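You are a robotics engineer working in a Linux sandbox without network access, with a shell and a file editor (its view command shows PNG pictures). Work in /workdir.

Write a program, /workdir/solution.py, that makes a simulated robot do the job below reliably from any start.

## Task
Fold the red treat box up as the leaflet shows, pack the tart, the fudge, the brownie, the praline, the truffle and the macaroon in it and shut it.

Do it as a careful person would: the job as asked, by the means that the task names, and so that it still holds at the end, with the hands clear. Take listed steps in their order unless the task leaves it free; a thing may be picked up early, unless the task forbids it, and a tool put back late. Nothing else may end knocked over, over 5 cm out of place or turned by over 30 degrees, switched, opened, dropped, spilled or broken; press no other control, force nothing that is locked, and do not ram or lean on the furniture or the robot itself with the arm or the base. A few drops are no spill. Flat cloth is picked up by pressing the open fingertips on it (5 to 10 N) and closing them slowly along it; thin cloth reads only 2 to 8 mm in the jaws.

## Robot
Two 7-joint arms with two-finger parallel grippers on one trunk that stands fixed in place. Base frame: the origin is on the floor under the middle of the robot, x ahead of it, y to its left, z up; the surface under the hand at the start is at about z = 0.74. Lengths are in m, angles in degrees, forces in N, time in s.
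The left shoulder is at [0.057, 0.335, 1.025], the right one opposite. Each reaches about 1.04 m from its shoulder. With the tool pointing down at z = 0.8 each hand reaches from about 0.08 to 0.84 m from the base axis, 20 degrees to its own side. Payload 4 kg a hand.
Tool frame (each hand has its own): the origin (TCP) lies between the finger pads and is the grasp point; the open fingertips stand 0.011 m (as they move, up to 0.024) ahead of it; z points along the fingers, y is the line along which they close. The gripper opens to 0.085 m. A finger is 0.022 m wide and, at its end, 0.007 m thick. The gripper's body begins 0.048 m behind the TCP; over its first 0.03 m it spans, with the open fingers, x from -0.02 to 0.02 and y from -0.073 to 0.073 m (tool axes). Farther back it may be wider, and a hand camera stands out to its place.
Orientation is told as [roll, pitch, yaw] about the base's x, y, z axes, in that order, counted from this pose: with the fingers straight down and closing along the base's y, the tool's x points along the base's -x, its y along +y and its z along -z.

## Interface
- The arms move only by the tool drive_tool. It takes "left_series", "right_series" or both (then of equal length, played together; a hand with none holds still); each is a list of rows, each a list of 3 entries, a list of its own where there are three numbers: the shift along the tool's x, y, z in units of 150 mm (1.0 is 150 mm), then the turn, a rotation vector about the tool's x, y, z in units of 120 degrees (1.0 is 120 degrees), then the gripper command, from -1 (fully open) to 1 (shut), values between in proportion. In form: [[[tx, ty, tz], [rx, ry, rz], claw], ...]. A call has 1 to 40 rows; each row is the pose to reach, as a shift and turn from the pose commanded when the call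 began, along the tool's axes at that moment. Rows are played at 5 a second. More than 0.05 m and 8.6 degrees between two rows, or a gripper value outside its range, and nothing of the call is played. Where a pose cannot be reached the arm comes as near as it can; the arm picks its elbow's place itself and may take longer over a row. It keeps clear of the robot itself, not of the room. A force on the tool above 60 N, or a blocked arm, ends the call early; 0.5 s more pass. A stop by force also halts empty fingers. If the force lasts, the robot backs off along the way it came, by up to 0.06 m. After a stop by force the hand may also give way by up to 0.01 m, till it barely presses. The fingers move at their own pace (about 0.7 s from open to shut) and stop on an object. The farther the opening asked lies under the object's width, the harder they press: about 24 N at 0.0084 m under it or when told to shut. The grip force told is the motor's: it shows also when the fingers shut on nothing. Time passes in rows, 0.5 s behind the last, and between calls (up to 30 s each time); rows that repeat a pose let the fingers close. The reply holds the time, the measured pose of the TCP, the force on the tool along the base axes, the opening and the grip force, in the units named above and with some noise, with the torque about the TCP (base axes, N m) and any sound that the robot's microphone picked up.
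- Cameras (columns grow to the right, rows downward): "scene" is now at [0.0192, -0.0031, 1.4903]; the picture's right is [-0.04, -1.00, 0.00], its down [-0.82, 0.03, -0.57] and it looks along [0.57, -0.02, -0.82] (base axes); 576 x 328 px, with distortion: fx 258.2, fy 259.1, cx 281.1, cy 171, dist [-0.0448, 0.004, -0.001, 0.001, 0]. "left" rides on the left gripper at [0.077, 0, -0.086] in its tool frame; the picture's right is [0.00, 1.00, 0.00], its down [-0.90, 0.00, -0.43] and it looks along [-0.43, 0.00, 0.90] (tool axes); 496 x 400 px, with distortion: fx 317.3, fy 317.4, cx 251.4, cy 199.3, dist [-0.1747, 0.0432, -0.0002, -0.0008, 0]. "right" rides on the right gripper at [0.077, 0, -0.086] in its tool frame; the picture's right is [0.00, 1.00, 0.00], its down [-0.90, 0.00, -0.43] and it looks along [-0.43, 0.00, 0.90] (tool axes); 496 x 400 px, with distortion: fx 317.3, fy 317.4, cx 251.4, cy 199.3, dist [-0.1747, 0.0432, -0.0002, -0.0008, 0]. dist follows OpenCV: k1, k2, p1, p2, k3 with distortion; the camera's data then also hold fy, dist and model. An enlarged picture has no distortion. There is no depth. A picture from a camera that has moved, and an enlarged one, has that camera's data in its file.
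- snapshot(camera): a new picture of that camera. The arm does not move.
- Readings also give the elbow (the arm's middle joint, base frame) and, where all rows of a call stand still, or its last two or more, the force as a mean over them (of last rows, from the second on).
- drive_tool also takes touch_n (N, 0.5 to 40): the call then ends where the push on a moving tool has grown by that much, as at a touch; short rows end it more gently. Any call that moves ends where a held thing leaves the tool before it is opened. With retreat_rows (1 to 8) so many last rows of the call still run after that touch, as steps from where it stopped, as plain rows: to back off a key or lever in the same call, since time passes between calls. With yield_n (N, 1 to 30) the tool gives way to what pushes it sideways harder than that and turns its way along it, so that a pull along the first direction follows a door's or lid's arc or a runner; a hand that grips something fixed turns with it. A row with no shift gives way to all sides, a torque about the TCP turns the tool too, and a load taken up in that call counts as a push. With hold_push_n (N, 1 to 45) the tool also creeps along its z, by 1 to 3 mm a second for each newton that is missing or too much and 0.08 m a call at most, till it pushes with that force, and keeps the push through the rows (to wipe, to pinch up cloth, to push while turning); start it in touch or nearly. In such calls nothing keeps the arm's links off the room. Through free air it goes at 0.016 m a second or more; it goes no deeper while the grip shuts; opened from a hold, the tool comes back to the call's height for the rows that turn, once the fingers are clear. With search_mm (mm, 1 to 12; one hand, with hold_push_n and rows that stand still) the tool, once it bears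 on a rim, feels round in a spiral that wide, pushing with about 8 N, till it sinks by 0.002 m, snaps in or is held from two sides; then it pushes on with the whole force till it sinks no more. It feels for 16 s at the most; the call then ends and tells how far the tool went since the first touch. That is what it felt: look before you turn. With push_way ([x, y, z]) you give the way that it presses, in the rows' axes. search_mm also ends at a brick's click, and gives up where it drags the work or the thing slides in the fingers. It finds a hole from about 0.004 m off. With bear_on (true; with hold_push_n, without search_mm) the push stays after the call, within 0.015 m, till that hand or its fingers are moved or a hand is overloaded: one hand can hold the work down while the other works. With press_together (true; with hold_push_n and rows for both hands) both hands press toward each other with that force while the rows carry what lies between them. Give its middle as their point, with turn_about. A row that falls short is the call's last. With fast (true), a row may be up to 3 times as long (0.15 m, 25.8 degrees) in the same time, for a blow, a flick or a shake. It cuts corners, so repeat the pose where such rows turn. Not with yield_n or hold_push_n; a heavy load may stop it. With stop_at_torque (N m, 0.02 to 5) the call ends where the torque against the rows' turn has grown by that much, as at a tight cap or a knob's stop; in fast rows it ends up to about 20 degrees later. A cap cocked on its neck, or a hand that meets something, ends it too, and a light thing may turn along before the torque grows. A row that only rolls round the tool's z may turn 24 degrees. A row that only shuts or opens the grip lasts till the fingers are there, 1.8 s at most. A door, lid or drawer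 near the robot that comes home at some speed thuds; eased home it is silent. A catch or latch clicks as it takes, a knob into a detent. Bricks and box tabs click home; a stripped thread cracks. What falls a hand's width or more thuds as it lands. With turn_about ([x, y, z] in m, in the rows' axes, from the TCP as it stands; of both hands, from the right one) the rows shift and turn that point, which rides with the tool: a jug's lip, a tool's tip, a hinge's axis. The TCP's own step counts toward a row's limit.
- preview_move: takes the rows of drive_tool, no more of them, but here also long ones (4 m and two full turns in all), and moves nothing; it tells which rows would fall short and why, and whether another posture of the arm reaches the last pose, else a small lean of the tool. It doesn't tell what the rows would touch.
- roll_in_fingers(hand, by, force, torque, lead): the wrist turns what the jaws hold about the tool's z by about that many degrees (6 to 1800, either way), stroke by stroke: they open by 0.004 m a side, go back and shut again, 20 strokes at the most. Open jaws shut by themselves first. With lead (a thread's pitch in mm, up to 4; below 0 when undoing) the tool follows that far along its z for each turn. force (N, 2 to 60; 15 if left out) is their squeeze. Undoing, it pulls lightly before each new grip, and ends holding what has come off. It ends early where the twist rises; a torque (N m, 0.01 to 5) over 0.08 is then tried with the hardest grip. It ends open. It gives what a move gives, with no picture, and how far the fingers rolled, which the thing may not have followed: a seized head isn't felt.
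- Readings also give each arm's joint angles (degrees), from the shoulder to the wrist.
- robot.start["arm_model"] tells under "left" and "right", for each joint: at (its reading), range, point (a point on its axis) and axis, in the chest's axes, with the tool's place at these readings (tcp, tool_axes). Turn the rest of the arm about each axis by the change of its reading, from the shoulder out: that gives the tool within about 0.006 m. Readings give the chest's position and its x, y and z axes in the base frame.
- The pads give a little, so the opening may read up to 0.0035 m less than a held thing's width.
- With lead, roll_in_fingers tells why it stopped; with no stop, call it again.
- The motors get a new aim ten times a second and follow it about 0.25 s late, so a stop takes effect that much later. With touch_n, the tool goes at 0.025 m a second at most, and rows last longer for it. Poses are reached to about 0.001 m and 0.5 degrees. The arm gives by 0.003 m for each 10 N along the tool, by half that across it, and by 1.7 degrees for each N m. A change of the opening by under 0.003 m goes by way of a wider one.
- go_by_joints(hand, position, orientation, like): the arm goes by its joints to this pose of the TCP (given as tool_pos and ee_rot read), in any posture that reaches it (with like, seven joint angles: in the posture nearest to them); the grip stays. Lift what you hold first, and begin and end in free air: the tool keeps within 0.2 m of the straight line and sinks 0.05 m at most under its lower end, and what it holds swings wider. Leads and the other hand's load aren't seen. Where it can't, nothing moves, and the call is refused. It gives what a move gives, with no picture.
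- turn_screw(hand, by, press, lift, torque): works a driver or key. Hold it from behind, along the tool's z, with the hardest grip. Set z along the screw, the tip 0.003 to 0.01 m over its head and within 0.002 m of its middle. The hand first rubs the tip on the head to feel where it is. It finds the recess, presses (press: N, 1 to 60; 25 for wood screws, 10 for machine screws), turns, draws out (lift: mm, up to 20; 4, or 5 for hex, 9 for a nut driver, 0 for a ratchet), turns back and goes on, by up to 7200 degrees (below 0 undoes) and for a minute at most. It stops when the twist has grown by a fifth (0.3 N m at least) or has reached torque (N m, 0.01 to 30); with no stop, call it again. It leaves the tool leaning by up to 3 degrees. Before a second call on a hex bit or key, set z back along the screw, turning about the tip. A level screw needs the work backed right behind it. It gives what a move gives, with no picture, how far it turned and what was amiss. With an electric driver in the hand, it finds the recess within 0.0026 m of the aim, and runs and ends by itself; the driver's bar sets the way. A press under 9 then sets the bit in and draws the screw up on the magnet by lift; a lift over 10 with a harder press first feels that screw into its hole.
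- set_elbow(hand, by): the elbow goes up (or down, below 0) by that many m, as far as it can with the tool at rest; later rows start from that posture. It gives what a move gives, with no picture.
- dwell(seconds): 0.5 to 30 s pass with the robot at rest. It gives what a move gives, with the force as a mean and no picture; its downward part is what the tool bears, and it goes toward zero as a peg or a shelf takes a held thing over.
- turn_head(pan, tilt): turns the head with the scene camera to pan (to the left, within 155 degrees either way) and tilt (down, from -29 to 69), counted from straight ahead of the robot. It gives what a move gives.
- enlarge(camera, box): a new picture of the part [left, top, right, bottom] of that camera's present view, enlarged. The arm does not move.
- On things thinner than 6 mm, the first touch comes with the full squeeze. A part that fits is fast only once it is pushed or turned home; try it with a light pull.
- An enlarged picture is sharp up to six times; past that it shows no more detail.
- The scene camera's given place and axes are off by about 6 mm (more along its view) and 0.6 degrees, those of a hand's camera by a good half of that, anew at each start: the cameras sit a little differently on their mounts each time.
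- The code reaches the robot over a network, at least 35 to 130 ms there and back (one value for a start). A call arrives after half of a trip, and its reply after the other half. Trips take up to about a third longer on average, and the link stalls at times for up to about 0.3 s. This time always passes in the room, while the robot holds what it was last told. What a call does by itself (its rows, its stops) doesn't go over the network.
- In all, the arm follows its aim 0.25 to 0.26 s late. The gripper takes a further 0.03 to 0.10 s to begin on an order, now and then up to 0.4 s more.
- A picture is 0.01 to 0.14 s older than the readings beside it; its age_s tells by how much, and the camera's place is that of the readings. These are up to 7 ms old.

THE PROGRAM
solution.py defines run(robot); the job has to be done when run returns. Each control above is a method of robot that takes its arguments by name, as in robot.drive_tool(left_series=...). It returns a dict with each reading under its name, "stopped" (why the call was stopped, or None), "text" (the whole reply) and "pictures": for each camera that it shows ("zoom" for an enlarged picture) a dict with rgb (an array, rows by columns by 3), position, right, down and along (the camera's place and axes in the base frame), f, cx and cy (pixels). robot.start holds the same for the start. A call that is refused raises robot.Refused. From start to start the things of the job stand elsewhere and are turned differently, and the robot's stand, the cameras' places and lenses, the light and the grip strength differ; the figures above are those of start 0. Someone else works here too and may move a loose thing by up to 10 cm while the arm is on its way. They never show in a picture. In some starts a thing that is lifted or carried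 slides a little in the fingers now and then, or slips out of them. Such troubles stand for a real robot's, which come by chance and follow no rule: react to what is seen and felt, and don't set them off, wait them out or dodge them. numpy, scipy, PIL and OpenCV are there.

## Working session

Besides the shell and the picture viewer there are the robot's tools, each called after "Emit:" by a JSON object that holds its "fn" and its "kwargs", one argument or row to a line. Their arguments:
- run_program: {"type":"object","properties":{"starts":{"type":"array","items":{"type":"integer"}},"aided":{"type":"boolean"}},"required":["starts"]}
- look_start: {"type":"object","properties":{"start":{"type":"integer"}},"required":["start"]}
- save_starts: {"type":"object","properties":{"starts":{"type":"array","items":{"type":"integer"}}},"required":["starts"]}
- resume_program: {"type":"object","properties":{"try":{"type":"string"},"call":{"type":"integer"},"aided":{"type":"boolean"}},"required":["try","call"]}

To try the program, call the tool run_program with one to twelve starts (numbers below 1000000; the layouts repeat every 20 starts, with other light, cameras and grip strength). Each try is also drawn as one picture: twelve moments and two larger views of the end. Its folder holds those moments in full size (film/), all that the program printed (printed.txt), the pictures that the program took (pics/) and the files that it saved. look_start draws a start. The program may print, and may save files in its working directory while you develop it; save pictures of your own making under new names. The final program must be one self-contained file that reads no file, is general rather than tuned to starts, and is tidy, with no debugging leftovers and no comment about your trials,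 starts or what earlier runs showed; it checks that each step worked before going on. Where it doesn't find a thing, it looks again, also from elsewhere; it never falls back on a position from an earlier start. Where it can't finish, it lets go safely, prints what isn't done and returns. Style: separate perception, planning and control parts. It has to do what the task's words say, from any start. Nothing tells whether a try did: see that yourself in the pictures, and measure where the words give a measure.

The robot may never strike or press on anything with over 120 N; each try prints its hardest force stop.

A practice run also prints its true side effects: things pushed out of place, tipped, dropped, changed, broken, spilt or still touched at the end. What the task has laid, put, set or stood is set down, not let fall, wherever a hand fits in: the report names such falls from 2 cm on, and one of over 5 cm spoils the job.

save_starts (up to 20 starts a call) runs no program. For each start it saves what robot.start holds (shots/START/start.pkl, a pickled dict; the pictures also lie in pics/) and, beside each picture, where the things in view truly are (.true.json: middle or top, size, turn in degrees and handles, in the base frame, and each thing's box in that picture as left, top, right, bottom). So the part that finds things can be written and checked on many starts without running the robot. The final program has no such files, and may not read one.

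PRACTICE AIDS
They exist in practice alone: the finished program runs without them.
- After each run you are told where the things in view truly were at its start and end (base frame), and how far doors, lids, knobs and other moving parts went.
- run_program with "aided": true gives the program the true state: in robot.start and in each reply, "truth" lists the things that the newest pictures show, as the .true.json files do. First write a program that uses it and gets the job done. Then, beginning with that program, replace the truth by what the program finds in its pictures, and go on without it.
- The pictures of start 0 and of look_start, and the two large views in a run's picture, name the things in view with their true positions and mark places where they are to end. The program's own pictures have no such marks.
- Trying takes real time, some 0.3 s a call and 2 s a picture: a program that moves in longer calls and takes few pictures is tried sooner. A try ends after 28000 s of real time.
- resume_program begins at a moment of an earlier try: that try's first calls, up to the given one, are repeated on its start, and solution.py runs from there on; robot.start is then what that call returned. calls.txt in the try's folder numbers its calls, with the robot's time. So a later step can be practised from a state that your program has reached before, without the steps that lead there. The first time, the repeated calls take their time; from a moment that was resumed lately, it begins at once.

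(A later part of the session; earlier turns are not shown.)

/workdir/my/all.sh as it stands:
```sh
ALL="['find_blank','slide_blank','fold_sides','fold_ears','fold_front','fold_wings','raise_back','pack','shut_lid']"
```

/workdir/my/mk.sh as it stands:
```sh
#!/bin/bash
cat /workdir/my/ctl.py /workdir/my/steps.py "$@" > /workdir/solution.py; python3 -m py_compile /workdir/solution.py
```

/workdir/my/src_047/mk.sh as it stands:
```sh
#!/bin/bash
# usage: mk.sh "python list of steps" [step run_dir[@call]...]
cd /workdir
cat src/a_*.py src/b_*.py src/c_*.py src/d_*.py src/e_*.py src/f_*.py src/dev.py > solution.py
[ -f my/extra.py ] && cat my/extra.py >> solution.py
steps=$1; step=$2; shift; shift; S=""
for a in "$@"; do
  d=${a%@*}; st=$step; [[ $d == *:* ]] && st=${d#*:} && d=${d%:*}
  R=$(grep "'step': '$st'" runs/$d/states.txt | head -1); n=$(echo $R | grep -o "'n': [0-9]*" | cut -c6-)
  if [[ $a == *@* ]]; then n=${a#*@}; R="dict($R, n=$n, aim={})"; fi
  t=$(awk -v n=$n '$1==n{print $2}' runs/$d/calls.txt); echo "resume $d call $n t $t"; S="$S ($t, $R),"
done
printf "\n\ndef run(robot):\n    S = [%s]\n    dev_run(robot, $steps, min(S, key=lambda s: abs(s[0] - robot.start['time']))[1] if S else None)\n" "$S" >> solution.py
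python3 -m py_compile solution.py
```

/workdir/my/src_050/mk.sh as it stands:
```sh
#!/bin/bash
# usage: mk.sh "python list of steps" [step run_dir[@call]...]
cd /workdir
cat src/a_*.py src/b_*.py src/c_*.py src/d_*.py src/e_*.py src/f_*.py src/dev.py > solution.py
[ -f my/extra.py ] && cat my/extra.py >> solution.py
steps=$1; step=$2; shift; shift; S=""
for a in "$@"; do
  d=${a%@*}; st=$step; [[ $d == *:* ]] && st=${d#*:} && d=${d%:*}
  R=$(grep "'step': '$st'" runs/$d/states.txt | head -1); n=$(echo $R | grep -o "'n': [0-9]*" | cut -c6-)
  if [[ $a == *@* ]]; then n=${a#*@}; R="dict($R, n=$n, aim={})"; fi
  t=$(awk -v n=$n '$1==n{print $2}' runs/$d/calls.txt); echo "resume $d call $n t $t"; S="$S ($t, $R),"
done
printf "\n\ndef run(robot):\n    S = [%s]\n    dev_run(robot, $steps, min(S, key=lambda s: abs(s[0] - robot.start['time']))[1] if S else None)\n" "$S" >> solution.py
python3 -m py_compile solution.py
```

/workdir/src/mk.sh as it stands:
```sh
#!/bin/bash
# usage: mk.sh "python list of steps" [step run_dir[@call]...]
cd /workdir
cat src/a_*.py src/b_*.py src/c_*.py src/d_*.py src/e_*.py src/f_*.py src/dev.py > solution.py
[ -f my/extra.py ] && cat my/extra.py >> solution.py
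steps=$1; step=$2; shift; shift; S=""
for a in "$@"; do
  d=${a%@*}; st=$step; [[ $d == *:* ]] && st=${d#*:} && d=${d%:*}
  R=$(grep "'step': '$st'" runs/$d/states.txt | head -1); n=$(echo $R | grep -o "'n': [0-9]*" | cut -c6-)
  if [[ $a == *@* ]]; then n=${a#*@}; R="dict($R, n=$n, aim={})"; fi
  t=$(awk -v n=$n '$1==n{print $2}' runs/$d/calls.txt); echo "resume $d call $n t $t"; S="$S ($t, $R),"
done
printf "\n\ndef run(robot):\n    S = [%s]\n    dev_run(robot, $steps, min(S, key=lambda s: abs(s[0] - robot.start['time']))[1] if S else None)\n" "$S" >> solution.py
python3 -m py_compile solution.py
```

```bash
cd /workdir; sed -n 280,340p src/f_job.py; cat src/e_control.py; cat src/dev.py
```

```text
            spot = [0, HALF_DEPTH + 0.108 * cosd(angle) + 0.0105 + (90 - roll) * 0.00006, max(0.003, 0.112 * sind(angle) - lag)]
            return self.frame.pose(spot, 180 + roll, lean_in_reach("left", self.frame, spot, ease=(1.0, 0.7)))

        self.move("left", self.frame.pose([0, 0.231, 0.02], 270), self.frame.pose([0, 0.2245, 0.003], 270),
                  *[at(angle) for angle in (11, 15, 20, 26, 32, 40, 48, 56)],
                  at(64, 65, 0.022), at(72, 40, 0.027), at(79, 15, 0.032), at(84, 0, 0.036))
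        self.fork((0.105, 0.112, 0.090, 12), (0.087, 0.108, 0.092, 20), (0.073, 0.105, 0.083, 20), (0.065, 0.104, 0.072, 22))

    def raise_front_again(self):
        """Stand up a front wall that has sprung back half way, the open jaws reaching over its top."""
        stages = [(0.053 + 0.05 * cosd(angle), 0.102 + 0.05 * cosd(angle), 0.034 + 0.047 * sind(angle), 35)
                  for angle in np.linspace(self.box.angles["front wall"] - 25, 90, 6)]
        self.move("left", *self.way_to("left", astride_front(self.frame, *stages[0])))
        self.fork(*stages)

    def fork(self, *stages):
        """Take the jaws through places astride the front wall; the card's slipping on them is no reason to stop."""
        way = [astride_front(self.frame, *stage) for stage in stages]
        with suppress(Blocked):
            if not self.move("left", *way, slack=0.025):
                return
        self.move("left", way[-1], way[-1], slack=0.025)

    def roll_inner_wall(self):
        """Turn the inner wall over the ears with the jaws as a fork, and pinch it to them."""
        for stage in ((0.0685, 0.102, 0.0625, 22), (0.073, 0.101, 0.056, 22), (0.076, 0.1005, 0.050, 22),
                      (0.078, 0.0995, 0.044, 20), (0.077, 0.0995, 0.036, 14)):
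            self.fork(stage, stage)
        self.fork((0.0715, 0.0985, 0.028, 8), (0.0665, 0.0985, 0.020, 3), (0.0645, 0.0985, 0.016))
        self.fork((0.0685, 0.098, 0.011), (0.0725, 0.098, 0.011))
        self.fork((0.0785, 0.0975, 0.011), *[(0.0895, 0.0895, 0.012)] * 4)
        for _ in range(4):
            if self.hands.width("left") > 0.012:
                self.move("left", *[self.hands.aim["left"].moved(self.frame.way([0, 0.004, 0.002]))] * 3, slack=0.025)
        if self.hands.width("left") > 0.016:
            raise Failure("the inner wall does not go down behind the ears")

    def press_tabs_home(self):
        """Lean the pinching hand along the wall and press on the wall's top with the palm, the pinch barely holding."""
        hands, frame = self.hands, self.frame
        loose = min(hands.width("left"), 0.0095) - 0.001
        leaning, on_wall = (frame.pose([0, 0.0915, height], lean=(lean, 0), opening=loose)
                            for height, lean in ((0.016, min(lean_along_front(frame), -15)), (0.022, -40)))
        self.move("left", *[hands.aim["left"].opened(loose)] * 3, leaning, on_wall, on_wall, slack=0.03)
        for force, evened in ((30, 1), (38, 1), (45, 0.5), (45, 0), (45, 1), (45, 0.5)):
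            if hands.clicks < 2:
                way = unit(hands.inward("left") * vec(0.5, 1, 0) * SPRAWL * evened - UP)
                with suppress(Blocked):
                    self.move("left", *[hands.aim["left"]] * 7, push=way * force)
        hands.ease_off("left")
        if hands.clicks < 2:
            raise Failure("the inner wall's tabs do not click home")
        self.box = self.box.folded({"front wall": 90.0, "wall top": 82.0, "inner wall": 98.0,
                                    "near front ear": 90.0, "far front ear": 90.0})

    def slide_tray(self):
        """Draw the tray along by its pinched front wall, and let go of it."""
        hands = self.hands
        self.move("left", *[hands.aim["left"].opened(0.0)] * 3, slack=0.03)
        self.let_go("right")
        self.survey()

# ======================================================================================
# Control
# ======================================================================================

EASY_POSTURE = [0, 25, 0, 90, 0, 65, 0]


class Hands:
    """Drives the arms along lists of poses and keeps their latest readings."""

    def __init__(self, robot):
        self.robot, self.reply = robot, robot.start
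        self.aim, self.clicks = {}, 0
        for hand in SHOULDER:
            width = self.width(hand)
            self.aim[hand] = self.measured(hand, 0.0 if width < 0.012 else min(width, MAX_OPENING))

    def width(self, hand):
        return self.reply[hand + "_gripper_width"]

    def force(self, hand):
        return np.array(self.reply[hand + "_force"])

    def holds(self, hand):
        return self.reply[hand + "_grip_force"] > 0.7 and self.width(hand) > 0.0015

    def measured(self, hand, opening):
        axes = Rotation.from_euler("xyz", self.reply[hand + "_ee_rot"], degrees=True).as_matrix() @ TOOL_DOWN
        return Pose(np.array(self.reply[hand + "_tool_pos"]) + axes[:, 2] * tip_reach(opening), axes, opening)

    def balls(self):
        """Balls (middle and radius) that together cover both arms."""
        balls = []
        for hand, pose in self.aim.items():
            half, elbow = self.width(hand) / 2, np.array(self.reply[hand + "_elbow"])
            finger = [(0.008, half + 0.006, 0.015), (0.024, half + 0.007, 0.016), (0.04, half + 0.01, 0.019),
                      (0.06, half + 0.017, 0.023), (0.085, half / 2 + 0.032, 0.031)]
            balls += [(*pose.behind(up, y=side * out), radius) for up, out, radius in finger for side in (-1, 1)]
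            balls.append((*pose.behind(0.128, x=0.072), 0.036))
            for a, b in ((pose.behind(0.135), pose.wrist), (pose.wrist, elbow), (elbow, SHOULDER[hand])):
                balls += [(*middle, 0.064) for middle in np.linspace(a, b, 7)]
        return balls

    def _steps(self, hand, way, step):
        a, steps = self.aim[hand], []
        for b in way:
            spin = Rotation.from_matrix(a.axes.T @ b.axes).as_rotvec()
            length = max(norm(b.tip - a.tip), norm(b.tcp - a.tcp))
            only_rolls = length < 1e-5 and norm(spin[:2]) < 1e-5
            count = max(1, int(np.ceil(max(length / step, np.degrees(norm(spin)) / (22 if only_rolls else 8.3)))))
            for t in np.arange(1, count + 1) / count:
                steps.append(Pose(a.tip + (b.tip - a.tip) * t, a.axes @ Rotation.from_rotvec(spin * t).as_matrix(),
                                  a.opening + (b.opening - a.opening) * t))
            a = b
        return steps

    def _rows(self, hand, poses):
        a = self.aim[hand]
        return [[(a.axes.T @ (p.tcp - a.tcp) / 0.15).tolist(),
                 (np.degrees(Rotation.from_matrix(a.axes.T @ p.axes).as_rotvec()) / 120).tolist(),
                 float(np.clip(1 - 2 * p.opening / MAX_OPENING, -1, 1))] for p in poses]

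    def move(self, step=0.045, push=None, slack=0.015, **options):
        """Take the hands named left= and right= through their poses; tell whether the move was cut short.

        Poses count from where a hand is measured to be, so a load that it bears is carried along.
        push is a force to keep up on the way, slack how far a hand may end from its last pose.
        """
        ways = {hand: self._steps(hand, options.pop(hand), step) for hand in SHOULDER if hand in options}
        count = max(map(len, ways.values()))
        ways = {hand: way + way[-1:] * (count - len(way)) for hand, way in ways.items()}
        if push is not None:
            options.update(hold_push_n=round(norm(push), 2), push_way=(unit(push) @ self.aim[next(iter(ways))].axes).tolist())
        for first in range(0, count, 40):
            part = {hand: way[first:first + 40] for hand, way in ways.items()}
            rows = {hand + "_series": self._rows(hand, way) for hand, way in part.items()}
            try:
                self.reply = self.robot.drive_tool(**rows, **options)
            except self.robot.Refused as refusal:
                raise Failure("a move was refused: %s" % refusal)
            stopped = self.reply["stopped"]
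            self._update({hand: way[-1] for hand, way in part.items()}, stopped)
            if stopped and "touch_n" not in options and "held thing left" not in stopped:
                raise (Blocked if "blocked" in stopped else Failure)(stopped)
            if stopped:
                return True
            for hand, way in part.items():
                if push is None and norm(self.aim[hand].tip - way[-1].tip) > slack:
                    raise Failure("the %s hand did not get where it was sent" % hand)
        return False

    def _update(self, sent, stopped):
        self.clicks += sum(line.count("click") for line in self.reply["text"].splitlines() if line.startswith("heard"))
        for hand in SHOULDER:
            last = sent.get(hand, self.aim[hand])
            now = self.measured(hand, last.opening)
            astray = norm(now.axes - last.axes) > 0.04 and norm(self.force(hand)) < 2.5
            self.aim[hand] = now if astray or (stopped and hand in sent) else Pose(now.tip, last.axes, last.opening)

    def call(self, control, **arguments):
        """Use one of the robot's controls that leave the tools where they are."""
        with suppress(self.robot.Refused):
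            self.reply = getattr(self.robot, control)(**arguments)
            self._update({}, None)

    def swing(self, hand, pose):
        """Go to a pose in free air, into the posture with the elbow up."""
        orientation = Rotation.from_matrix(pose.axes @ TOOL_DOWN).as_euler("xyz", degrees=True)
        try:
            self.reply = self.robot.go_by_joints(hand=hand, position=pose.tcp.tolist(),
                                                 orientation=orientation.tolist(), like=EASY_POSTURE)
            self._update({hand: pose.opened(self.aim[hand].opening)}, self.reply["stopped"])
        except self.robot.Refused:
            halfway = turn(UP, -90 if hand == "left" else 90) @ pose.axes
            self.move(**{hand: [Pose(pose.tip, halfway), pose]})
            self.call("set_elbow", hand=hand, by=0.2)

    def settle(self, hand, pose, tolerance=0.001, tries=2, limit=25.0):
        """Bring a hand that gives way to a light load exactly to a pose."""
        for _ in range(tries):
            if norm(self.aim[hand].tip - pose.tip) > tolerance and norm(self.force(hand)) < limit:
                self.move(**{hand: [pose] * 2}, slack=0.03)

    def touch(self, hand, shift, force=2.0):
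        """Move until the tool meets something; tell whether it did."""
        return self.move(**{hand: [self.aim[hand].moved(shift)]}, touch_n=force)

    def press(self, forces, tolerance=2.5, tries=4):
        """Bear on the work with these forces (by hand), making use of the arms' give."""
        for _ in range(tries):
            ways = {}
            for hand, force in forces.items():
                miss = force + self.force(hand)
                if norm(miss) > tolerance:
                    shift = (miss - self.inward(hand) * miss[2] * SPRAWL) * GIVE
                    ways[hand] = [self.aim[hand].moved(shift * share) for share in (0.35, 0.7, 1.0, 1.0)]
            if not ways:
                return
            self.move(**ways, slack=0.05)

    def ease_off(self, *hands):
        self.press({hand: np.zeros(3) for hand in hands}, tolerance=4.0)

    def inward(self, hand):
        """The level way from a hand to its shoulder."""
        return unit((SHOULDER[hand] - self.aim[hand].tip) * vec(1, 1, 0))
# ---------------- dev only
import pickle, traceback, time as _time
_log = open('log.txt', 'w')
def log(*a):
    _log.write(' '.join(str(np.round(x,4).tolist() if isinstance(x,np.ndarray) else x) for x in a) + '\n'); _log.flush()
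SH={'right side':'near side','left side':'far side','right front ear':'near front ear','left front ear':'far front ear','right back ear':'near back ear','left back ear':'far back ear','right lid wing':'near wing','left lid wing':'far wing','lid flap':'flap'}
def ab(n): return n if ' ' not in n else ''.join(w[0] for w in n.split()) + ('g' if 'wing' in n else '')
def T_of(r): return {SH.get(n,n):t for t in r.get('truth',[]) or [] for n in [t['name'].replace('red treat box ','').replace('red treat ','')]}
def fmt(v,k=1): return ','.join(f'{x*k:.0f}' for x in v)
class Proxy:
    def __init__(s, robot, n=0): s.r, s.n, s.start, s.Refused, s.truth = robot, n, robot.start, robot.Refused, T_of(robot.start); s.fresh = dict(s.truth)
    def __getattr__(s, name):
        def f(**k):
            r = getattr(s.r, name)(**k); s.n += 1
            if name in ('snapshot', 'enlarge'): s.fresh.update(T_of(r))
            else: s.fresh = T_of(r)
            s.truth.update(T_of(r))
            return r
        return f
def install(J, P):
    H = J.hands; count = [0]
    def state(tag):
        f = J.frame; T = P.fresh
        hs = ' '.join(f"{h[0].upper()}({fmt(f.local(H.aim[h].tip),1000)})F({fmt(H.force(h)@f.axes)})" + (f"w{H.width(h)*1000:.1f}g{H.reply[h+'_grip_force']:.0f}" if H.width(h) > .002 else '') for h in SHOULDER)
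        an = ' '.join(f"{ab(k)}={t['now']:.0f}" for k, t in sorted(T.items()) if 'now' in t and abs(t['now']) > 1)
        b = f"box({fmt(f.local(T['box']['centre'])[:2],1000)},{wrap(T['box']['yaw']-180-f.yaw):.0f})" if 'box' in T else ''
        extra = [l for l in H.reply['text'].split('\n') if l and not l.startswith(('time', 'left', 'right', 'chest', 'head'))]
        log(f"  {tag} #{P.n} t{H.reply['time']:.0f} {hs} | {an} {b}", *extra)
    def wrapm(name):
        old = getattr(H, name)
        def f(*a, **k):
            import inspect
            tag = next((x.function for x in inspect.stack(0)[1:] if x.function not in ('move', 'f', 'w', 'fork', 'ease_off', '<listcomp>', '<dictcomp>')), '?')
            try: return old(*a, **k)
            finally: state(tag)
        setattr(H, name, f)
    for n in ('move', 'call', 'swing'): wrapm(n)
    old = J.eyes.survey; snaps = []
    for n in ('snap', 'zoom'):
        def mk(o):
            def w(*a, **k):
                v = o(*a, **k); snaps.append(v); return v
            return w
        setattr(J.eyes, n, mk(getattr(J.eyes, n)))
    def survey(box, search, hands=()):
        snaps.clear(); t = _time.process_time(); new = None
        try:
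            new = old(box, search, hands); return new
        finally:
            count[0] += 1; T = P.fresh
            pk = lambda b: (b.frame.origin, b.frame.yaw, b.angles)
            pickle.dump(dict(views=[(v.camera, v.picture, v.arms, J.eyes.errors[v.camera]) for v in snaps], box=pk(box), new=new and pk(new), search=search, truth=T, wide=(J.eyes.wide.picture, J.eyes.errors['scene'])), open(f'sv{count[0]:02d}.pkl', 'wb'))
            if new:
                f = new.frame
                an = ' '.join(f"{ab(k)}={a:.0f}" + (f"/{T[k]['now']:.0f}" if k in T and abs(T[k]['now'] - a) > 2 else '' if k in T else '?') for k, a in sorted(new.angles.items()) if abs(a) > 1 or k in search or abs(T.get(k, {}).get('now', 0)) > 2)
                b = f"err({fmt(f.local(T['box']['centre'])[:2],1000)},{wrap(T['box']['yaw']-180-f.yaw):.1f})" if 'box' in T else ''
                m = agreement(snaps, new, list(PANELS))
                log(f"SV{count[0]} #{P.n} moved({fmt(box.frame.local(f.origin)[:2],1000)},{f.yaw-box.frame.yaw:.1f}) {b} {an} ag {m.mean():.2f}/{len(m)} pics {len(snaps)} cpu {_time.process_time()-t:.1f}")
    J.eyes.survey = survey
    note = J.note_treats
    def note_treats(view, middle, reach, sought):
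        before = dict(J.treats); t = _time.process_time(); ok = note(view, middle, reach, sought); T = P.fresh; count[0] += 1
        pk = lambda f: f and (f.origin, f.yaw)
        pickle.dump(dict(view=(view.camera, view.picture, view.arms, J.eyes.errors[view.camera]), box=(J.frame.origin, J.frame.yaw, J.box.angles), middle=middle, reach=reach, sought=sought, before={n: pk(p) for n, p in before.items()}, truth=dict(P.truth), top=J.table.top), open(f'tr{count[0]:02d}.pkl', 'wb'))
        def one(n, p):
            if n not in P.truth: return n[:4] + '?'
            e = J.frame.local(p.origin) - J.frame.local(P.truth[n]['centre'])
            return f"{n[:4]}({fmt(e[:2],1000)}" + ('' if TREATS[n].is_round else f",{wrap(p.yaw - P.truth[n]['yaw'], 90):.0f}") + ')'
        log(f"TR{count[0]} #{P.n} {view.camera} {sought}={ok} err", ' '.join(one(n, p) for n, p in J.treats.items() if p is not before[n]), f"true({fmt(J.frame.local(P.truth[sought]['centre']),1000) if sought in P.truth else ''}) cpu {_time.process_time()-t:.1f}")
        return ok
    J.note_treats = note_treats
    pick = J.pick
    def pick_(treat, tr):
        log(f"NOTE pick pitch {tr.pitch} yaw {tr.grasp.yaw:.0f} gap {tr.gap*1000:.0f} at ({fmt(tr.grasp.origin[:2],1000)}) slot ({fmt(J.frame.local(tr.slot.origin)[:2],1000)},{tr.slot.yaw-J.frame.yaw:.0f})"); return pick(treat, tr)
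    J.pick = pick_
    J.state = state
def dev_run(robot, steps, resume=None):
    P = Proxy(robot, resume['n'] if resume else 0); J = Job(P); install(J, P); H = J.hands
    where = lambda e: ' '.join([repr(e)[:120], ' <- '.join(f'{f.name}:{f.lineno}' for f in traceback.extract_tb(e.__traceback__)[::-1] if f.name not in ('f', 'move', 'w', 'logged', 'dev_run')), 'J', fmt(H.reply['left_joint angles']), fmt(H.reply['right_joint angles'])])
    if resume:
        J.eyes.errors = {c: np.array(e) for c, e in resume['errors'].items()}
        J.box = Box(Frame(*resume['frame']), resume['angles']); J.eyes.snap('scene')
        H.clicks = 2 * (J.box.angles['inner wall'] > 80)
        for h, (ax, op) in resume.get('aim', {}).items(): H.aim[h] = Pose(H.measured(h, op).tip, np.array(ax), op)
        for n, p in resume.get('treats', {}).items(): J.treats[n] = p and Frame(*p)
        J.table = Table(J.eyes.wide, J.box)
        if 'table' in resume:
            import zlib, base64
            J.table.top, J.table.free = pickle.loads(zlib.decompress(base64.b64decode(resume['table'])))
    try:
        for s in steps + ['END']:
            r = H.reply
            log('STEP', s if isinstance(s, str) else s.__name__, '#%d' % P.n, 't%.0f' % r['time'], 'at', fmt(J.frame.origin, 1000), '%.1f' % J.frame.yaw, 'J', fmt(r['left_joint angles']), fmt(r['right_joint angles']))
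            open('states.txt', 'a').write(repr(dict(step=s if isinstance(s, str) else s.__name__, n=P.n, errors={c: e.tolist() for c, e in J.eyes.errors.items()}, frame=(J.frame.origin.tolist(), J.frame.yaw), angles={k: float(a) for k, a in J.box.angles.items()}, aim={h: (H.aim[h].axes.tolist(), float(H.aim[h].opening)) for h in SHOULDER}, treats={n: p and (p.origin.tolist(), p.yaw) for n, p in J.treats.items()}, **(dict(table=__import__('base64').b64encode(__import__('zlib').compress(pickle.dumps((J.table.top, J.table.free))))) if J.table else {}))) + '\n')
            if s == 'END': continue
            if not isinstance(s, str): s(J); continue
            def logged(job):
                try: getattr(Job, s)(job)
                except Failure as e:
                    log('FAIL try', where(e)); raise
            J.attempt(logged, next(f for _, m, f in STEPS if m.__name__ == s))
        log('DONE t%.0f' % H.reply['time'], 'at', fmt(J.frame.origin, 1000), '%.1f' % J.frame.yaw)
    except Exception as e:
        log('FAIL end', where(e))
```

```bash
cd /workdir; source my/all.sh; src/mk.sh "$ALL"; python3 my/chk.py /workdir/solution.py; tail -5 solution.py; cat my/chk.py; ls runs | tail -20
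```

```text
def run(robot):
    S = []
    dev_run(robot, ['find_blank','slide_blank','fold_sides','fold_ears','fold_front','fold_wings','raise_back','pack','shut_lid'], min(S, key=lambda s: abs(s[0] - robot.start['time']))[1] if S else None)
import ast,builtins,sys,re,symtable
src=open(sys.argv[1]).read(); g={'__name__':'x'}
import os; os.chdir('/tmp'); exec(compile(src,'s','exec'),g)
def walk(t):
    for s in t.get_symbols():
        if s.is_global() and s.is_referenced() and s.get_name() not in g and not hasattr(builtins,s.get_name()): print('undefined',s.get_name(),'in',t.get_name())
    for c in t.get_children(): walk(c)
walk(symtable.symtable(src,'s','exec'))
tree=ast.parse(src); attrs={n.attr for n in ast.walk(tree) if isinstance(n,ast.Attribute) and isinstance(n.ctx,ast.Load)}; names={n.id for n in ast.walk(tree) if isinstance(n,ast.Name) and isinstance(n.ctx,ast.Load)}
for n in ast.walk(tree):
    if isinstance(n,(ast.FunctionDef,ast.ClassDef)) and n.name not in attrs|names and not n.name.startswith('__') and n.name!='run': print('unused',n.name)
for k in g:
    if k.isupper() and k not in names: print('unused',k)
for cls in [n for n in tree.body if isinstance(n,ast.ClassDef)]:
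    have={f.name for f in cls.body if isinstance(f,ast.FunctionDef)}|{n.attr for n in ast.walk(cls) if isinstance(n,ast.Attribute) and isinstance(n.ctx,ast.Store)}
    for n in ast.walk(cls):
        if isinstance(n,ast.Attribute) and isinstance(n.value,ast.Name) and n.value.id=='self' and n.attr not in have: print('no attr',cls.name,n.attr)
for n in ast.walk(tree):
    if isinstance(n,ast.Attribute) and (isinstance(n.value,ast.Name) and n.value.id=='hands' or isinstance(n.value,ast.Attribute) and n.value.attr=='hands') and not hasattr(g['Hands'],n.attr) and n.attr not in('aim','clicks','reply'): print('hands.',n.attr)
047_start7
047_start9
048_start18
049_start1
050_start1
050_start10
050_start11
050_start14
050_start15
050_start16
050_start18
050_start3
050_start4
050_start5
050_start6
050_start8
051_start4
052_start8
053_start8
054_start4
```

Emit:
{"fn": "run_program", "kwargs": {
  "starts": [20,22,27,28,29,31,32,33,34,37,38,39],
  "aided": true
}}

```text
start 20: the program ran to its end; ended at 546 s after 348 calls; force stops 0; side effects: none; picture: runs/055_start20/film.png
truly, at the start (base frame, m): red treat box middle [0.538, -0.167, 0.741], turned 148.0 degrees; tart middle [0.471, 0.069, 0.749], turned 100.0 degrees; red treat box inside top [0.537, -0.168, 0.743], turned 148.0 degrees; fudge middle [0.694, 0.139, 0.749], turned 10.0 degrees; brownie middle [0.454, 0.295, 0.749], turned 28.0 degrees; praline middle [0.533, 0.162, 0.748], turned 84.0 degrees; truffle middle [0.615, 0.271, 0.753], turned 146.0 degrees; macaroon middle [0.462, 0.179, 0.752], turned 62.0 degrees; red treat box right side middle [0.436, -0.105, 0.741], turned to 0.0 degrees (shut 90.0, open 0.0); red treat box right back ear middle [0.373, -0.209, 0.741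], turned to 0.0 degrees (shut 90.0, open 0.0); red treat box back wall middle [0.473, -0.273, 0.741], turned to -0.0 degrees (shut 90.0, open 0.0); red treat box right front ear middle [0.501, 0.0, 0.741], turned to -0.0 degrees (shut 90.0, open 0.0); red treat box front wall middle [0.603, -0.061, 0.741], turned to -0.0 degrees (shut 90.0, open 0.0); red treat box wall top middle [0.619, -0.035, 0.741], turned to -0.0 degrees (shut 90.0, open 0.0); red treat box left side middle [0.64, -0.229, 0.741], turned to -0.0 degrees (shut 90.0, open 0.0); red treat box right lid wing middle [0.316, -0.321, 0.741], turned to 0.0 degrees (shut 90.0, open 0.0)
truly, at the end (base frame, m): red treat box middle [0.524, -0.099, 0.741], turned 180.0 degrees; tart middle [0.472, -0.077, 0.752], turned 102.0 degrees; red treat box inside top [0.524, -0.101, 0.743], turned 180.0 degrees; fudge middle [0.471, -0.14, 0.752], turned -1.0 degrees; brownie middle [0.527, -0.073, 0.752], turned 0.0 degrees; praline middle [0.579, -0.076, 0.751], turned 83.0 degrees; truffle middle [0.578, -0.135, 0.756], turned 145.0 degrees; macaroon middle [0.522, -0.134, 0.755], turned 61.0 degrees; red treat box wall top middle [0.524, -0.005, 0.797], turned to 79.1 degrees (shut 90.0, open 0.0); red treat box right front ear middle [0.462, -0.005, 0.769], turned to 89.6 degrees (shut 90.0, open 0.0); red treat box front wall middle [0.524, -0.002, 0.769], turned to 89.6 degrees (shut 90.0, open 0.0); red treat box lid flap middle [0.524, -0.014, 0.777], turned to 88.4 degrees (shut 90.0, open 0.0); red treat box inner wall middle [0.524, -0.009, 0.771], turned to 100.0 degrees (shut 90.0, open 0.0); red treat box left front ear middle [0.587, -0.006, 0.769], turned to 89.6 degrees (shut 90.0, open 0.0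)
truly, parts that move: red treat box right side turns from 90 (shut) to 0 (open) degrees: 0 at the start, 0 to 158.8 on the way, 88.7 at the end; red treat box right back ear turns from 90 (shut) to 0 (open) degrees: 0 at the start, -70 to 162.2 on the way, 89.5 at the end; red treat box back wall turns from 90 (shut) to 0 (open) degrees: -0 at the start, -0.1 to 90.5 on the way, 87.6 at the end; red treat box right front ear turns from 90 (shut) to 0 (open) degrees: -0 at the start, -70.1 to 160 on the way, 89.6 at the end; red treat box front wall turns from 90 (shut) to 0 (open) degrees: -0 at the start, -0.1 to 90.5 on the way, 89.6 at the end; red treat box wall top turns from 90 (shut) to 0 (open) degrees: -0 at the start, -0.5 to 81.4 on the way, 79.1 at the end; red treat box left side turns from 90 (shut) to 0 (open) degrees: -0 at the start, -0 to 159.6 on the way, 88.7 at the end; red treat box right lid wing turns from 90 (shut) to 0 (open) degrees: 0 at the start, 0 to 154.2 on the way, 90.9 at the end

start 22: the program ran to its end; ended at 553 s after 352 calls; force stops 0; side effects: none; picture: runs/055_start22/film.png
truly, at the start (base frame, m): red treat box middle [0.437, -0.171, 0.741], turned 160.0 degrees; tart middle [0.612, 0.185, 0.749], turned -154.0 degrees; red treat box inside top [0.437, -0.173, 0.743], turned 160.0 degrees; fudge middle [0.543, 0.307, 0.749], turned 85.0 degrees; brownie middle [0.453, 0.15, 0.749], turned -12.0 degrees; praline middle [0.466, 0.233, 0.748], turned 57.0 degrees; truffle middle [0.519, 0.098, 0.753], turned -57.0 degrees; macaroon middle [0.653, 0.094, 0.752], turned 38.0 degrees; red treat box front wall middle [0.48, -0.054, 0.741], turned to -0.0 degrees (shut 90.0, open 0.0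); red treat box wall top middle [0.49, -0.025, 0.741], turned to -0.0 degrees (shut 90.0, open 0.0); red treat box right side middle [0.325, -0.131, 0.741], turned to 0.0 degrees (shut 90.0, open 0.0); red treat box right front ear middle [0.367, -0.016, 0.741], turned to -0.0 degrees (shut 90.0, open 0.0); red treat box left side middle [0.55, -0.212, 0.741], turned to 0.0 degrees (shut 90.0, open 0.0); red treat box inner wall middle [0.5, 0.003, 0.741], turned to -0.0 degrees (shut 90.0, open 0.0); red treat box left front ear middle [0.591, -0.096, 0.741], turned to -0.0 degrees (shut 90.0, open 0.0); red treat box back wall middle [0.395, -0.288, 0.741], turned to -0.0 degrees (shut 90.0, open 0.0)
truly, at the end (base frame, m): red treat box middle [0.438, -0.136, 0.741], turned 180.0 degrees; tart middle [0.386, -0.114, 0.752], turned -155.0 degrees; red treat box inside top [0.438, -0.138, 0.743], turned 180.0 degrees; fudge middle [0.387, -0.176, 0.752], turned -1.0 degrees; brownie middle [0.439, -0.11, 0.752], turned -1.0 degrees; praline middle [0.492, -0.115, 0.751], turned 56.0 degrees; truffle middle [0.492, -0.173, 0.756], turned -59.0 degrees; macaroon middle [0.436, -0.171, 0.755], turned 37.0 degrees; red treat box wall top middle [0.439, -0.042, 0.797], turned to 80.9 degrees (shut 90.0, open 0.0); red treat box right back ear middle [0.375, -0.229, 0.769], turned to 89.5 degrees (shut 90.0, open 0.0); red treat box back wall middle [0.438, -0.234, 0.769], turned to 87.6 degrees (shut 90.0, open 0.0); red treat box front wall middle [0.439, -0.039, 0.769], turned to 89.6 degrees (shut 90.0, open 0.0); red treat box right front ear middle [0.377, -0.042, 0.769], turned to 89.6 degrees (shut 90.0, open 0.0); red treat box inner wall middle [0.439,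 -0.046, 0.77], turned to 98.2 degrees (shut 90.0, open 0.0); red treat box lid flap middle [0.439, -0.051, 0.776], turned to 88.2 degrees (shut 90.0, open 0.0); red treat box left front ear middle [0.501, -0.043, 0.769], turned to 89.6 degrees (shut 90.0, open 0.0)
truly, parts that move: red treat box front wall turns from 90 (shut) to 0 (open) degrees: -0 at the start, -0 to 90.6 on the way, 89.6 at the end; red treat box wall top turns from 90 (shut) to 0 (open) degrees: -0 at the start, -0.4 to 97.4 on the way, 80.9 at the end; red treat box right side turns from 90 (shut) to 0 (open) degrees: 0 at the start, 0 to 158.4 on the way, 88.7 at the end; red treat box right front ear turns from 90 (shut) to 0 (open) degrees: -0 at the start, -68.8 to 158.7 on the way, 89.6 at the end; red treat box left side turns from 90 (shut) to 0 (open) degrees: 0 at the start, 0 to 158.6 on the way, 89.9 at the end; red treat box inner wall turns from 90 (shut) to 0 (open) degrees: -0 at the start, -0 to 108.8 on the way, 98.2 at the end; red treat box left front ear turns from 90 (shut) to 0 (open) degrees: -0 at the start, -69.6 to 163.3 on the way, 89.6 at the end; red treat box back wall turns from 90 (shut) to 0 (open) degrees: -0 at the start, -0.1 to 90.5 on the way, 87.6 at the end

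start 27: the program ran to its end; ended at 575 s after 398 calls; force stops 1, the hardest at 60 N; side effects: none; picture: runs/055_start27/film.png
truly, at the start (base frame, m): red treat box middle [0.392, -0.073, 0.741], turned 172.0 degrees; tart middle [0.493, 0.206, 0.749], turned 84.0 degrees; red treat box inside top [0.392, -0.075, 0.743], turned 172.0 degrees; fudge middle [0.359, 0.362, 0.749], turned -80.0 degrees; brownie middle [0.243, 0.082, 0.749], turned 68.0 degrees; praline middle [0.385, 0.229, 0.748], turned 122.0 degrees; truffle middle [0.584, 0.225, 0.753], turned 52.0 degrees; macaroon middle [0.283, 0.174, 0.752], turned -164.0 degrees; red treat box front wall middle [0.409, 0.05, 0.741], turned to -0.0 degrees (shut 90.0, open 0.0); red treat box wall top middle [0.413, 0.081, 0.741], turned to -0.0 degrees (shut 90.0, open 0.0); red treat box right side middle [0.274, -0.057, 0.741], turned to 0.0 degrees (shut 90.0, open 0.0); red treat box right front ear middle [0.29, 0.064, 0.741], turned to -0.0 degrees (shut 90.0, open 0.0); red treat box inner wall middle [0.417, 0.111, 0.741], turned to -0.0 degrees (shut 90.0, open 0.0); red treat box left side middle [0.51, -0.089, 0.741], turned to 0.0 degrees (shut 90.0, open 0.0); red treat box left front ear middle [0.526, 0.033, 0.741], turned to -0.0 degrees (shut 90.0, open 0.0); red treat box back wall middle [0.376, -0.196, 0.741], turned to -0.0 degrees (shut 90.0, open 0.0)
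truly, at the end (base frame, m): red treat box middle [0.394, -0.172, 0.741], turned -180.0 degrees; tart middle [0.341, -0.147, 0.752], turned 83.0 degrees; red treat box inside top [0.394, -0.174, 0.743], turned -180.0 degrees; fudge middle [0.343, -0.189, 0.752], turned 1.0 degrees; brownie middle [0.397, -0.145, 0.752], turned 90.0 degrees; praline middle [0.448, -0.149, 0.751], turned 122.0 degrees; truffle middle [0.578, 0.187, 0.756], turned -69.0 degrees; macaroon middle [0.283, 0.174, 0.752], turned -164.0 degrees; red treat box lid flap middle [0.394, -0.453, 0.901], turned to 77.3 degrees (shut 90.0, open 0.0); red treat box right lid wing middle [0.307, -0.378, 0.847], turned to 89.6 degrees (shut 90.0, open 0.0); red treat box lid middle [0.394, -0.388, 0.827], turned to -0.6 degrees (shut 90.0, open 0.0); red treat box left lid wing middle [0.481, -0.378, 0.847], turned to 90.0 degrees (shut 90.0, open 0.0); red treat box back wall middle [0.394, -0.291, 0.758], turned to 36.1 degrees (shut 90.0, open 0.0); red treat box right back ear middle [0.331, -0.268, 0.77], turned to 84.5 degrees (shut 90.0, open 0.0); red treat box left back ear middle [0.456, -0.268, 0.769], turned to 85.4 degrees (shut 90.0, open 0.0); red treat box wall top middle [0.394, -0.078, 0.797], turned to 85.4 degrees (shut 90.0, open 0.0)
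truly, parts that move: red treat box front wall turns from 90 (shut) to 0 (open) degrees: -0 at the start, -0 to 90.5 on the way, 89.5 at the end; red treat box wall top turns from 90 (shut) to 0 (open) degrees: -0 at the start, -0.5 to 96.9 on the way, 85.4 at the end; red treat box right side turns from 90 (shut) to 0 (open) degrees: 0 at the start, 0 to 158.1 on the way, 89 at the end; red treat box right front ear turns from 90 (shut) to 0 (open) degrees: -0 at the start, -68.9 to 159.7 on the way, 89.6 at the end; red treat box inner wall turns from 90 (shut) to 0 (open) degrees: -0 at the start, -0 to 109.7 on the way, 93.8 at the end; red treat box left side turns from 90 (shut) to 0 (open) degrees: 0 at the start, 0 to 159.1 on the way, 89.6 at the end; red treat box left front ear turns from 90 (shut) to 0 (open) degrees: -0 at the start, -72.1 to 162.4 on the way, 89.6 at the end; red treat box back wall turns from 90 (shut) to 0 (open) degrees: -0 at the start, -0.1 to 90.4 on the way, 36.1 at the end

start 28: the program ran to its end; ended at 538 s after 329 calls; force stops 0; side effects: none; picture: runs/055_start28/film.png
truly, at the start (base frame, m): red treat box middle [0.524, -0.184, 0.741], turned -174.0 degrees; tart middle [0.533, 0.26, 0.749], turned -105.0 degrees; red treat box inside top [0.525, -0.186, 0.743], turned -174.0 degrees; fudge middle [0.635, 0.168, 0.749], turned -112.0 degrees; brownie middle [0.495, 0.184, 0.749], turned -86.0 degrees; praline middle [0.745, 0.172, 0.748], turned -171.0 degrees; truffle middle [0.654, 0.067, 0.753], turned -13.0 degrees; macaroon middle [0.711, 0.276, 0.752], turned 21.0 degrees; red treat box right front ear middle [0.393, -0.075, 0.741], turned to -0.0 degrees (shut 90.0, open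 0.0); red treat box right side middle [0.406, -0.197, 0.741], turned to 0.0 degrees (shut 90.0, open 0.0); red treat box front wall middle [0.511, -0.06, 0.741], turned to -0.0 degrees (shut 90.0, open 0.0); red treat box wall top middle [0.508, -0.03, 0.741], turned to -0.0 degrees (shut 90.0, open 0.0); red treat box inner wall middle [0.504, 0.0, 0.741], turned to -0.0 degrees (shut 90.0, open 0.0); red treat box right back ear middle [0.42, -0.319, 0.741], turned to 0.0 degrees (shut 90.0, open 0.0); red treat box left front ear middle [0.629, -0.049, 0.741], turned to -0.0 degrees (shut 90.0, open 0.0); red treat box back wall middle [0.538, -0.308, 0.741], turned to -0.0 degrees (shut 90.0, open 0.0)
truly, at the end (base frame, m): red treat box middle [0.516, -0.079, 0.741], turned -179.0 degrees; tart middle [0.463, -0.058, 0.752], turned -113.0 degrees; red treat box inside top [0.516, -0.08, 0.743], turned -179.0 degrees; fudge middle [0.463, -0.119, 0.752], turned -179.0 degrees; brownie middle [0.516, -0.052, 0.752], turned -88.0 degrees; praline middle [0.57, -0.053, 0.751], turned -170.0 degrees; truffle middle [0.571, -0.112, 0.756], turned -11.0 degrees; macaroon middle [0.513, -0.114, 0.755], turned 23.0 degrees; red treat box wall top middle [0.513, 0.015, 0.797], turned to 78.9 degrees (shut 90.0, open 0.0); red treat box front wall middle [0.513, 0.018, 0.769], turned to 89.6 degrees (shut 90.0, open 0.0); red treat box lid flap middle [0.513, 0.007, 0.778], turned to 88.6 degrees (shut 90.0, open 0.0); red treat box inner wall middle [0.513, 0.011, 0.771], turned to 100.3 degrees (shut 90.0, open 0.0); red treat box left front ear middle [0.576, 0.016, 0.769], turned to 89.6 degrees (shut 90.0, open 0.0)
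truly, parts that move: red treat box right front ear turns from 90 (shut) to 0 (open) degrees: -0 at the start, -68.7 to 161.2 on the way, 89.6 at the end; red treat box right side turns from 90 (shut) to 0 (open) degrees: 0 at the start, 0 to 158.3 on the way, 88.7 at the end; red treat box front wall turns from 90 (shut) to 0 (open) degrees: -0 at the start, -0 to 90.6 on the way, 89.6 at the end; red treat box wall top turns from 90 (shut) to 0 (open) degrees: -0 at the start, -0.2 to 80.8 on the way, 78.9 at the end; red treat box inner wall turns from 90 (shut) to 0 (open) degrees: -0 at the start, -0 to 132.1 on the way, 100.3 at the end; red treat box right back ear turns from 90 (shut) to 0 (open) degrees: 0 at the start, -68.6 to 161.4 on the way, 89.5 at the end; red treat box left front ear turns from 90 (shut) to 0 (open) degrees: -0 at the start, -72.4 to 161.6 on the way, 89.6 at the end; red treat box back wall turns from 90 (shut) to 0 (open) degrees: -0 at the start, -0.1 to 90.4 on the way, 87.6 at the end

start 29: the program ran to its end; ended at 573 s after 335 calls; force stops 0; side effects: none; picture: runs/055_start29/film.png
truly, at the start (base frame, m): red treat box middle [0.506, -0.067, 0.741], turned 175.0 degrees; tart middle [0.437, 0.217, 0.749], turned 148.0 degrees; red treat box inside top [0.506, -0.069, 0.743], turned 175.0 degrees; fudge middle [0.276, 0.125, 0.749], turned 27.0 degrees; brownie middle [0.524, 0.392, 0.749], turned -73.0 degrees; praline middle [0.553, 0.217, 0.748], turned 117.0 degrees; truffle middle [0.462, 0.323, 0.753], turned 58.0 degrees; macaroon middle [0.309, 0.271, 0.752], turned -110.0 degrees; red treat box right side middle [0.387, -0.056, 0.741], turned to 0.0 degrees (shut 90.0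, open 0.0); red treat box front wall middle [0.517, 0.057, 0.741], turned to -0.0 degrees (shut 90.0, open 0.0); red treat box right front ear middle [0.399, 0.066, 0.741], turned to -0.0 degrees (shut 90.0, open 0.0); red treat box wall top middle [0.52, 0.087, 0.741], turned to -0.0 degrees (shut 90.0, open 0.0); red treat box inner wall middle [0.523, 0.118, 0.741], turned to -0.0 degrees (shut 90.0, open 0.0); red treat box back wall middle [0.494, -0.191, 0.741], turned to -0.0 degrees (shut 90.0, open 0.0); red treat box right back ear middle [0.376, -0.178, 0.741], turned to 0.0 degrees (shut 90.0, open 0.0); red treat box left side middle [0.625, -0.078, 0.741], turned to 0.0 degrees (shut 90.0, open 0.0)
truly, at the end (base frame, m): red treat box middle [0.448, -0.126, 0.741], turned 180.0 degrees; tart middle [0.397, -0.104, 0.752], turned 148.0 degrees; red treat box inside top [0.448, -0.128, 0.743], turned 180.0 degrees; fudge middle [0.394, -0.166, 0.752], turned 0.0 degrees; brownie middle [0.45, -0.102, 0.752], turned -90.0 degrees; praline middle [0.503, -0.102, 0.751], turned 116.0 degrees; truffle middle [0.503, -0.163, 0.756], turned 57.0 degrees; macaroon middle [0.447, -0.163, 0.755], turned -110.0 degrees; red treat box wall top middle [0.448, -0.032, 0.797], turned to 81.9 degrees (shut 90.0, open 0.0); red treat box front wall middle [0.448, -0.029, 0.769], turned to 89.5 degrees (shut 90.0, open 0.0); red treat box right front ear middle [0.386, -0.032, 0.769], turned to 89.6 degrees (shut 90.0, open 0.0); red treat box lid flap middle [0.448, -0.041, 0.777], turned to 88.3 degrees (shut 90.0, open 0.0); red treat box inner wall middle [0.448, -0.036, 0.77], turned to 97.3 degrees (shut 90.0, open 0.0); red treat box right back ear middle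 [0.385, -0.219, 0.769], turned to 89.5 degrees (shut 90.0, open 0.0); red treat box back wall middle [0.448, -0.224, 0.769], turned to 87.6 degrees (shut 90.0, open 0.0); red treat box left front ear middle [0.51, -0.033, 0.769], turned to 89.6 degrees (shut 90.0, open 0.0)
truly, parts that move: red treat box right side turns from 90 (shut) to 0 (open) degrees: 0 at the start, 0 to 158.8 on the way, 88.8 at the end; red treat box front wall turns from 90 (shut) to 0 (open) degrees: -0 at the start, -0 to 90.5 on the way, 89.5 at the end; red treat box right front ear turns from 90 (shut) to 0 (open) degrees: -0 at the start, -70.2 to 160.3 on the way, 89.6 at the end; red treat box wall top turns from 90 (shut) to 0 (open) degrees: -0 at the start, -0.2 to 97.1 on the way, 81.9 at the end; red treat box inner wall turns from 90 (shut) to 0 (open) degrees: -0 at the start, -0 to 109.5 on the way, 97.3 at the end; red treat box back wall turns from 90 (shut) to 0 (open) degrees: -0 at the start, -0.2 to 90.5 on the way, 87.6 at the end; red treat box right back ear turns from 90 (shut) to 0 (open) degrees: 0 at the start, -70.1 to 159.7 on the way, 89.5 at the end; red treat box left side turns from 90 (shut) to 0 (open) degrees: 0 at the start, 0 to 159.3 on the way, 89.4 at the end

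start 31: the program ran to its end; ended at 534 s after 324 calls; force stops 0; side effects: none; picture: runs/055_start31/film.png
truly, at the start (base frame, m): red treat box middle [0.468, -0.211, 0.741], turned -179.0 degrees; tart middle [0.474, 0.208, 0.749], turned 84.0 degrees; red treat box inside top [0.468, -0.212, 0.743], turned -179.0 degrees; fudge middle [0.549, 0.266, 0.749], turned -138.0 degrees; brownie middle [0.519, 0.113, 0.749], turned 0.0 degrees; praline middle [0.344, 0.115, 0.748], turned 152.0 degrees; truffle middle [0.393, 0.221, 0.753], turned 4.0 degrees; macaroon middle [0.6, 0.045, 0.752], turned -170.0 degrees; red treat box front wall middle [0.466, -0.086, 0.741], turned to -0.0 degrees (shut 90.0, open 0.0); red treat box wall top middle [0.465, -0.056, 0.741], turned to -0.0 degrees (shut 90.0, open 0.0); red treat box inner wall middle [0.464, -0.025, 0.741], turned to -0.0 degrees (shut 90.0, open 0.0); red treat box right front ear middle [0.347, -0.091, 0.741], turned to -0.0 degrees (shut 90.0, open 0.0); red treat box left front ear middle [0.585, -0.085, 0.741], turned to -0.0 degrees (shut 90.0, open 0.0); red treat box right side middle [0.349, -0.213, 0.741], turned to 0.0 degrees (shut 90.0, open 0.0); red treat box left side middle [0.588, -0.208, 0.741], turned to 0.0 degrees (shut 90.0, open 0.0); red treat box back wall middle [0.471, -0.335, 0.741], turned to -0.0 degrees (shut 90.0, open 0.0)
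truly, at the end (base frame, m): red treat box middle [0.465, -0.112, 0.741], turned -178.0 degrees; tart middle [0.414, -0.091, 0.752], turned 85.0 degrees; red treat box inside top [0.465, -0.114, 0.743], turned -178.0 degrees; fudge middle [0.414, -0.151, 0.752], turned -178.0 degrees; brownie middle [0.465, -0.087, 0.752], turned 2.0 degrees; praline middle [0.518, -0.088, 0.751], turned 154.0 degrees; truffle middle [0.521, -0.146, 0.756], turned 4.0 degrees; macaroon middle [0.465, -0.148, 0.755], turned -168.0 degrees; red treat box wall top middle [0.462, -0.019, 0.797], turned to 79.4 degrees (shut 90.0, open 0.0); red treat box right front ear middle [0.4, -0.021, 0.769], turned to 89.6 degrees (shut 90.0, open 0.0); red treat box front wall middle [0.462, -0.015, 0.769], turned to 89.6 degrees (shut 90.0, open 0.0); red treat box lid flap middle [0.462, -0.027, 0.777], turned to 88.3 degrees (shut 90.0, open 0.0); red treat box inner wall middle [0.462, -0.022, 0.771], turned to 99.8 degrees (shut 90.0, open 0.0); red treat box left front ear middle [0.524, -0.017, 0.769], turned to 89.6 degrees (shut 90.0, open 0.0); red treat box right back ear middle [0.406, -0.208, 0.769], turned to 89.5 degrees (shut 90.0, open 0.0); red treat box back wall middle [0.469, -0.21, 0.769], turned to 87.6 degrees (shut 90.0, open 0.0)
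truly, parts that move: red treat box front wall turns from 90 (shut) to 0 (open) degrees: -0 at the start, -0 to 90.6 on the way, 89.6 at the end; red treat box wall top turns from 90 (shut) to 0 (open) degrees: -0 at the start, -0 to 81.9 on the way, 79.4 at the end; red treat box inner wall turns from 90 (shut) to 0 (open) degrees: -0 at the start, -0 to 129.8 on the way, 99.8 at the end; red treat box right front ear turns from 90 (shut) to 0 (open) degrees: -0 at the start, -72.7 to 160.6 on the way, 89.6 at the end; red treat box left front ear turns from 90 (shut) to 0 (open) degrees: -0 at the start, -73.3 to 160.7 on the way, 89.6 at the end; red treat box right side turns from 90 (shut) to 0 (open) degrees: 0 at the start, 0 to 159.2 on the way, 88.9 at the end; red treat box left side turns from 90 (shut) to 0 (open) degrees: 0 at the start, 0 to 159.5 on the way, 88.9 at the end; red treat box back wall turns from 90 (shut) to 0 (open) degrees: -0 at the start, -0.1 to 90.5 on the way, 87.6 at the end

start 32: the program ran to its end; ended at 546 s after 338 calls; force stops 0; side effects: none; picture: runs/055_start32/film.png
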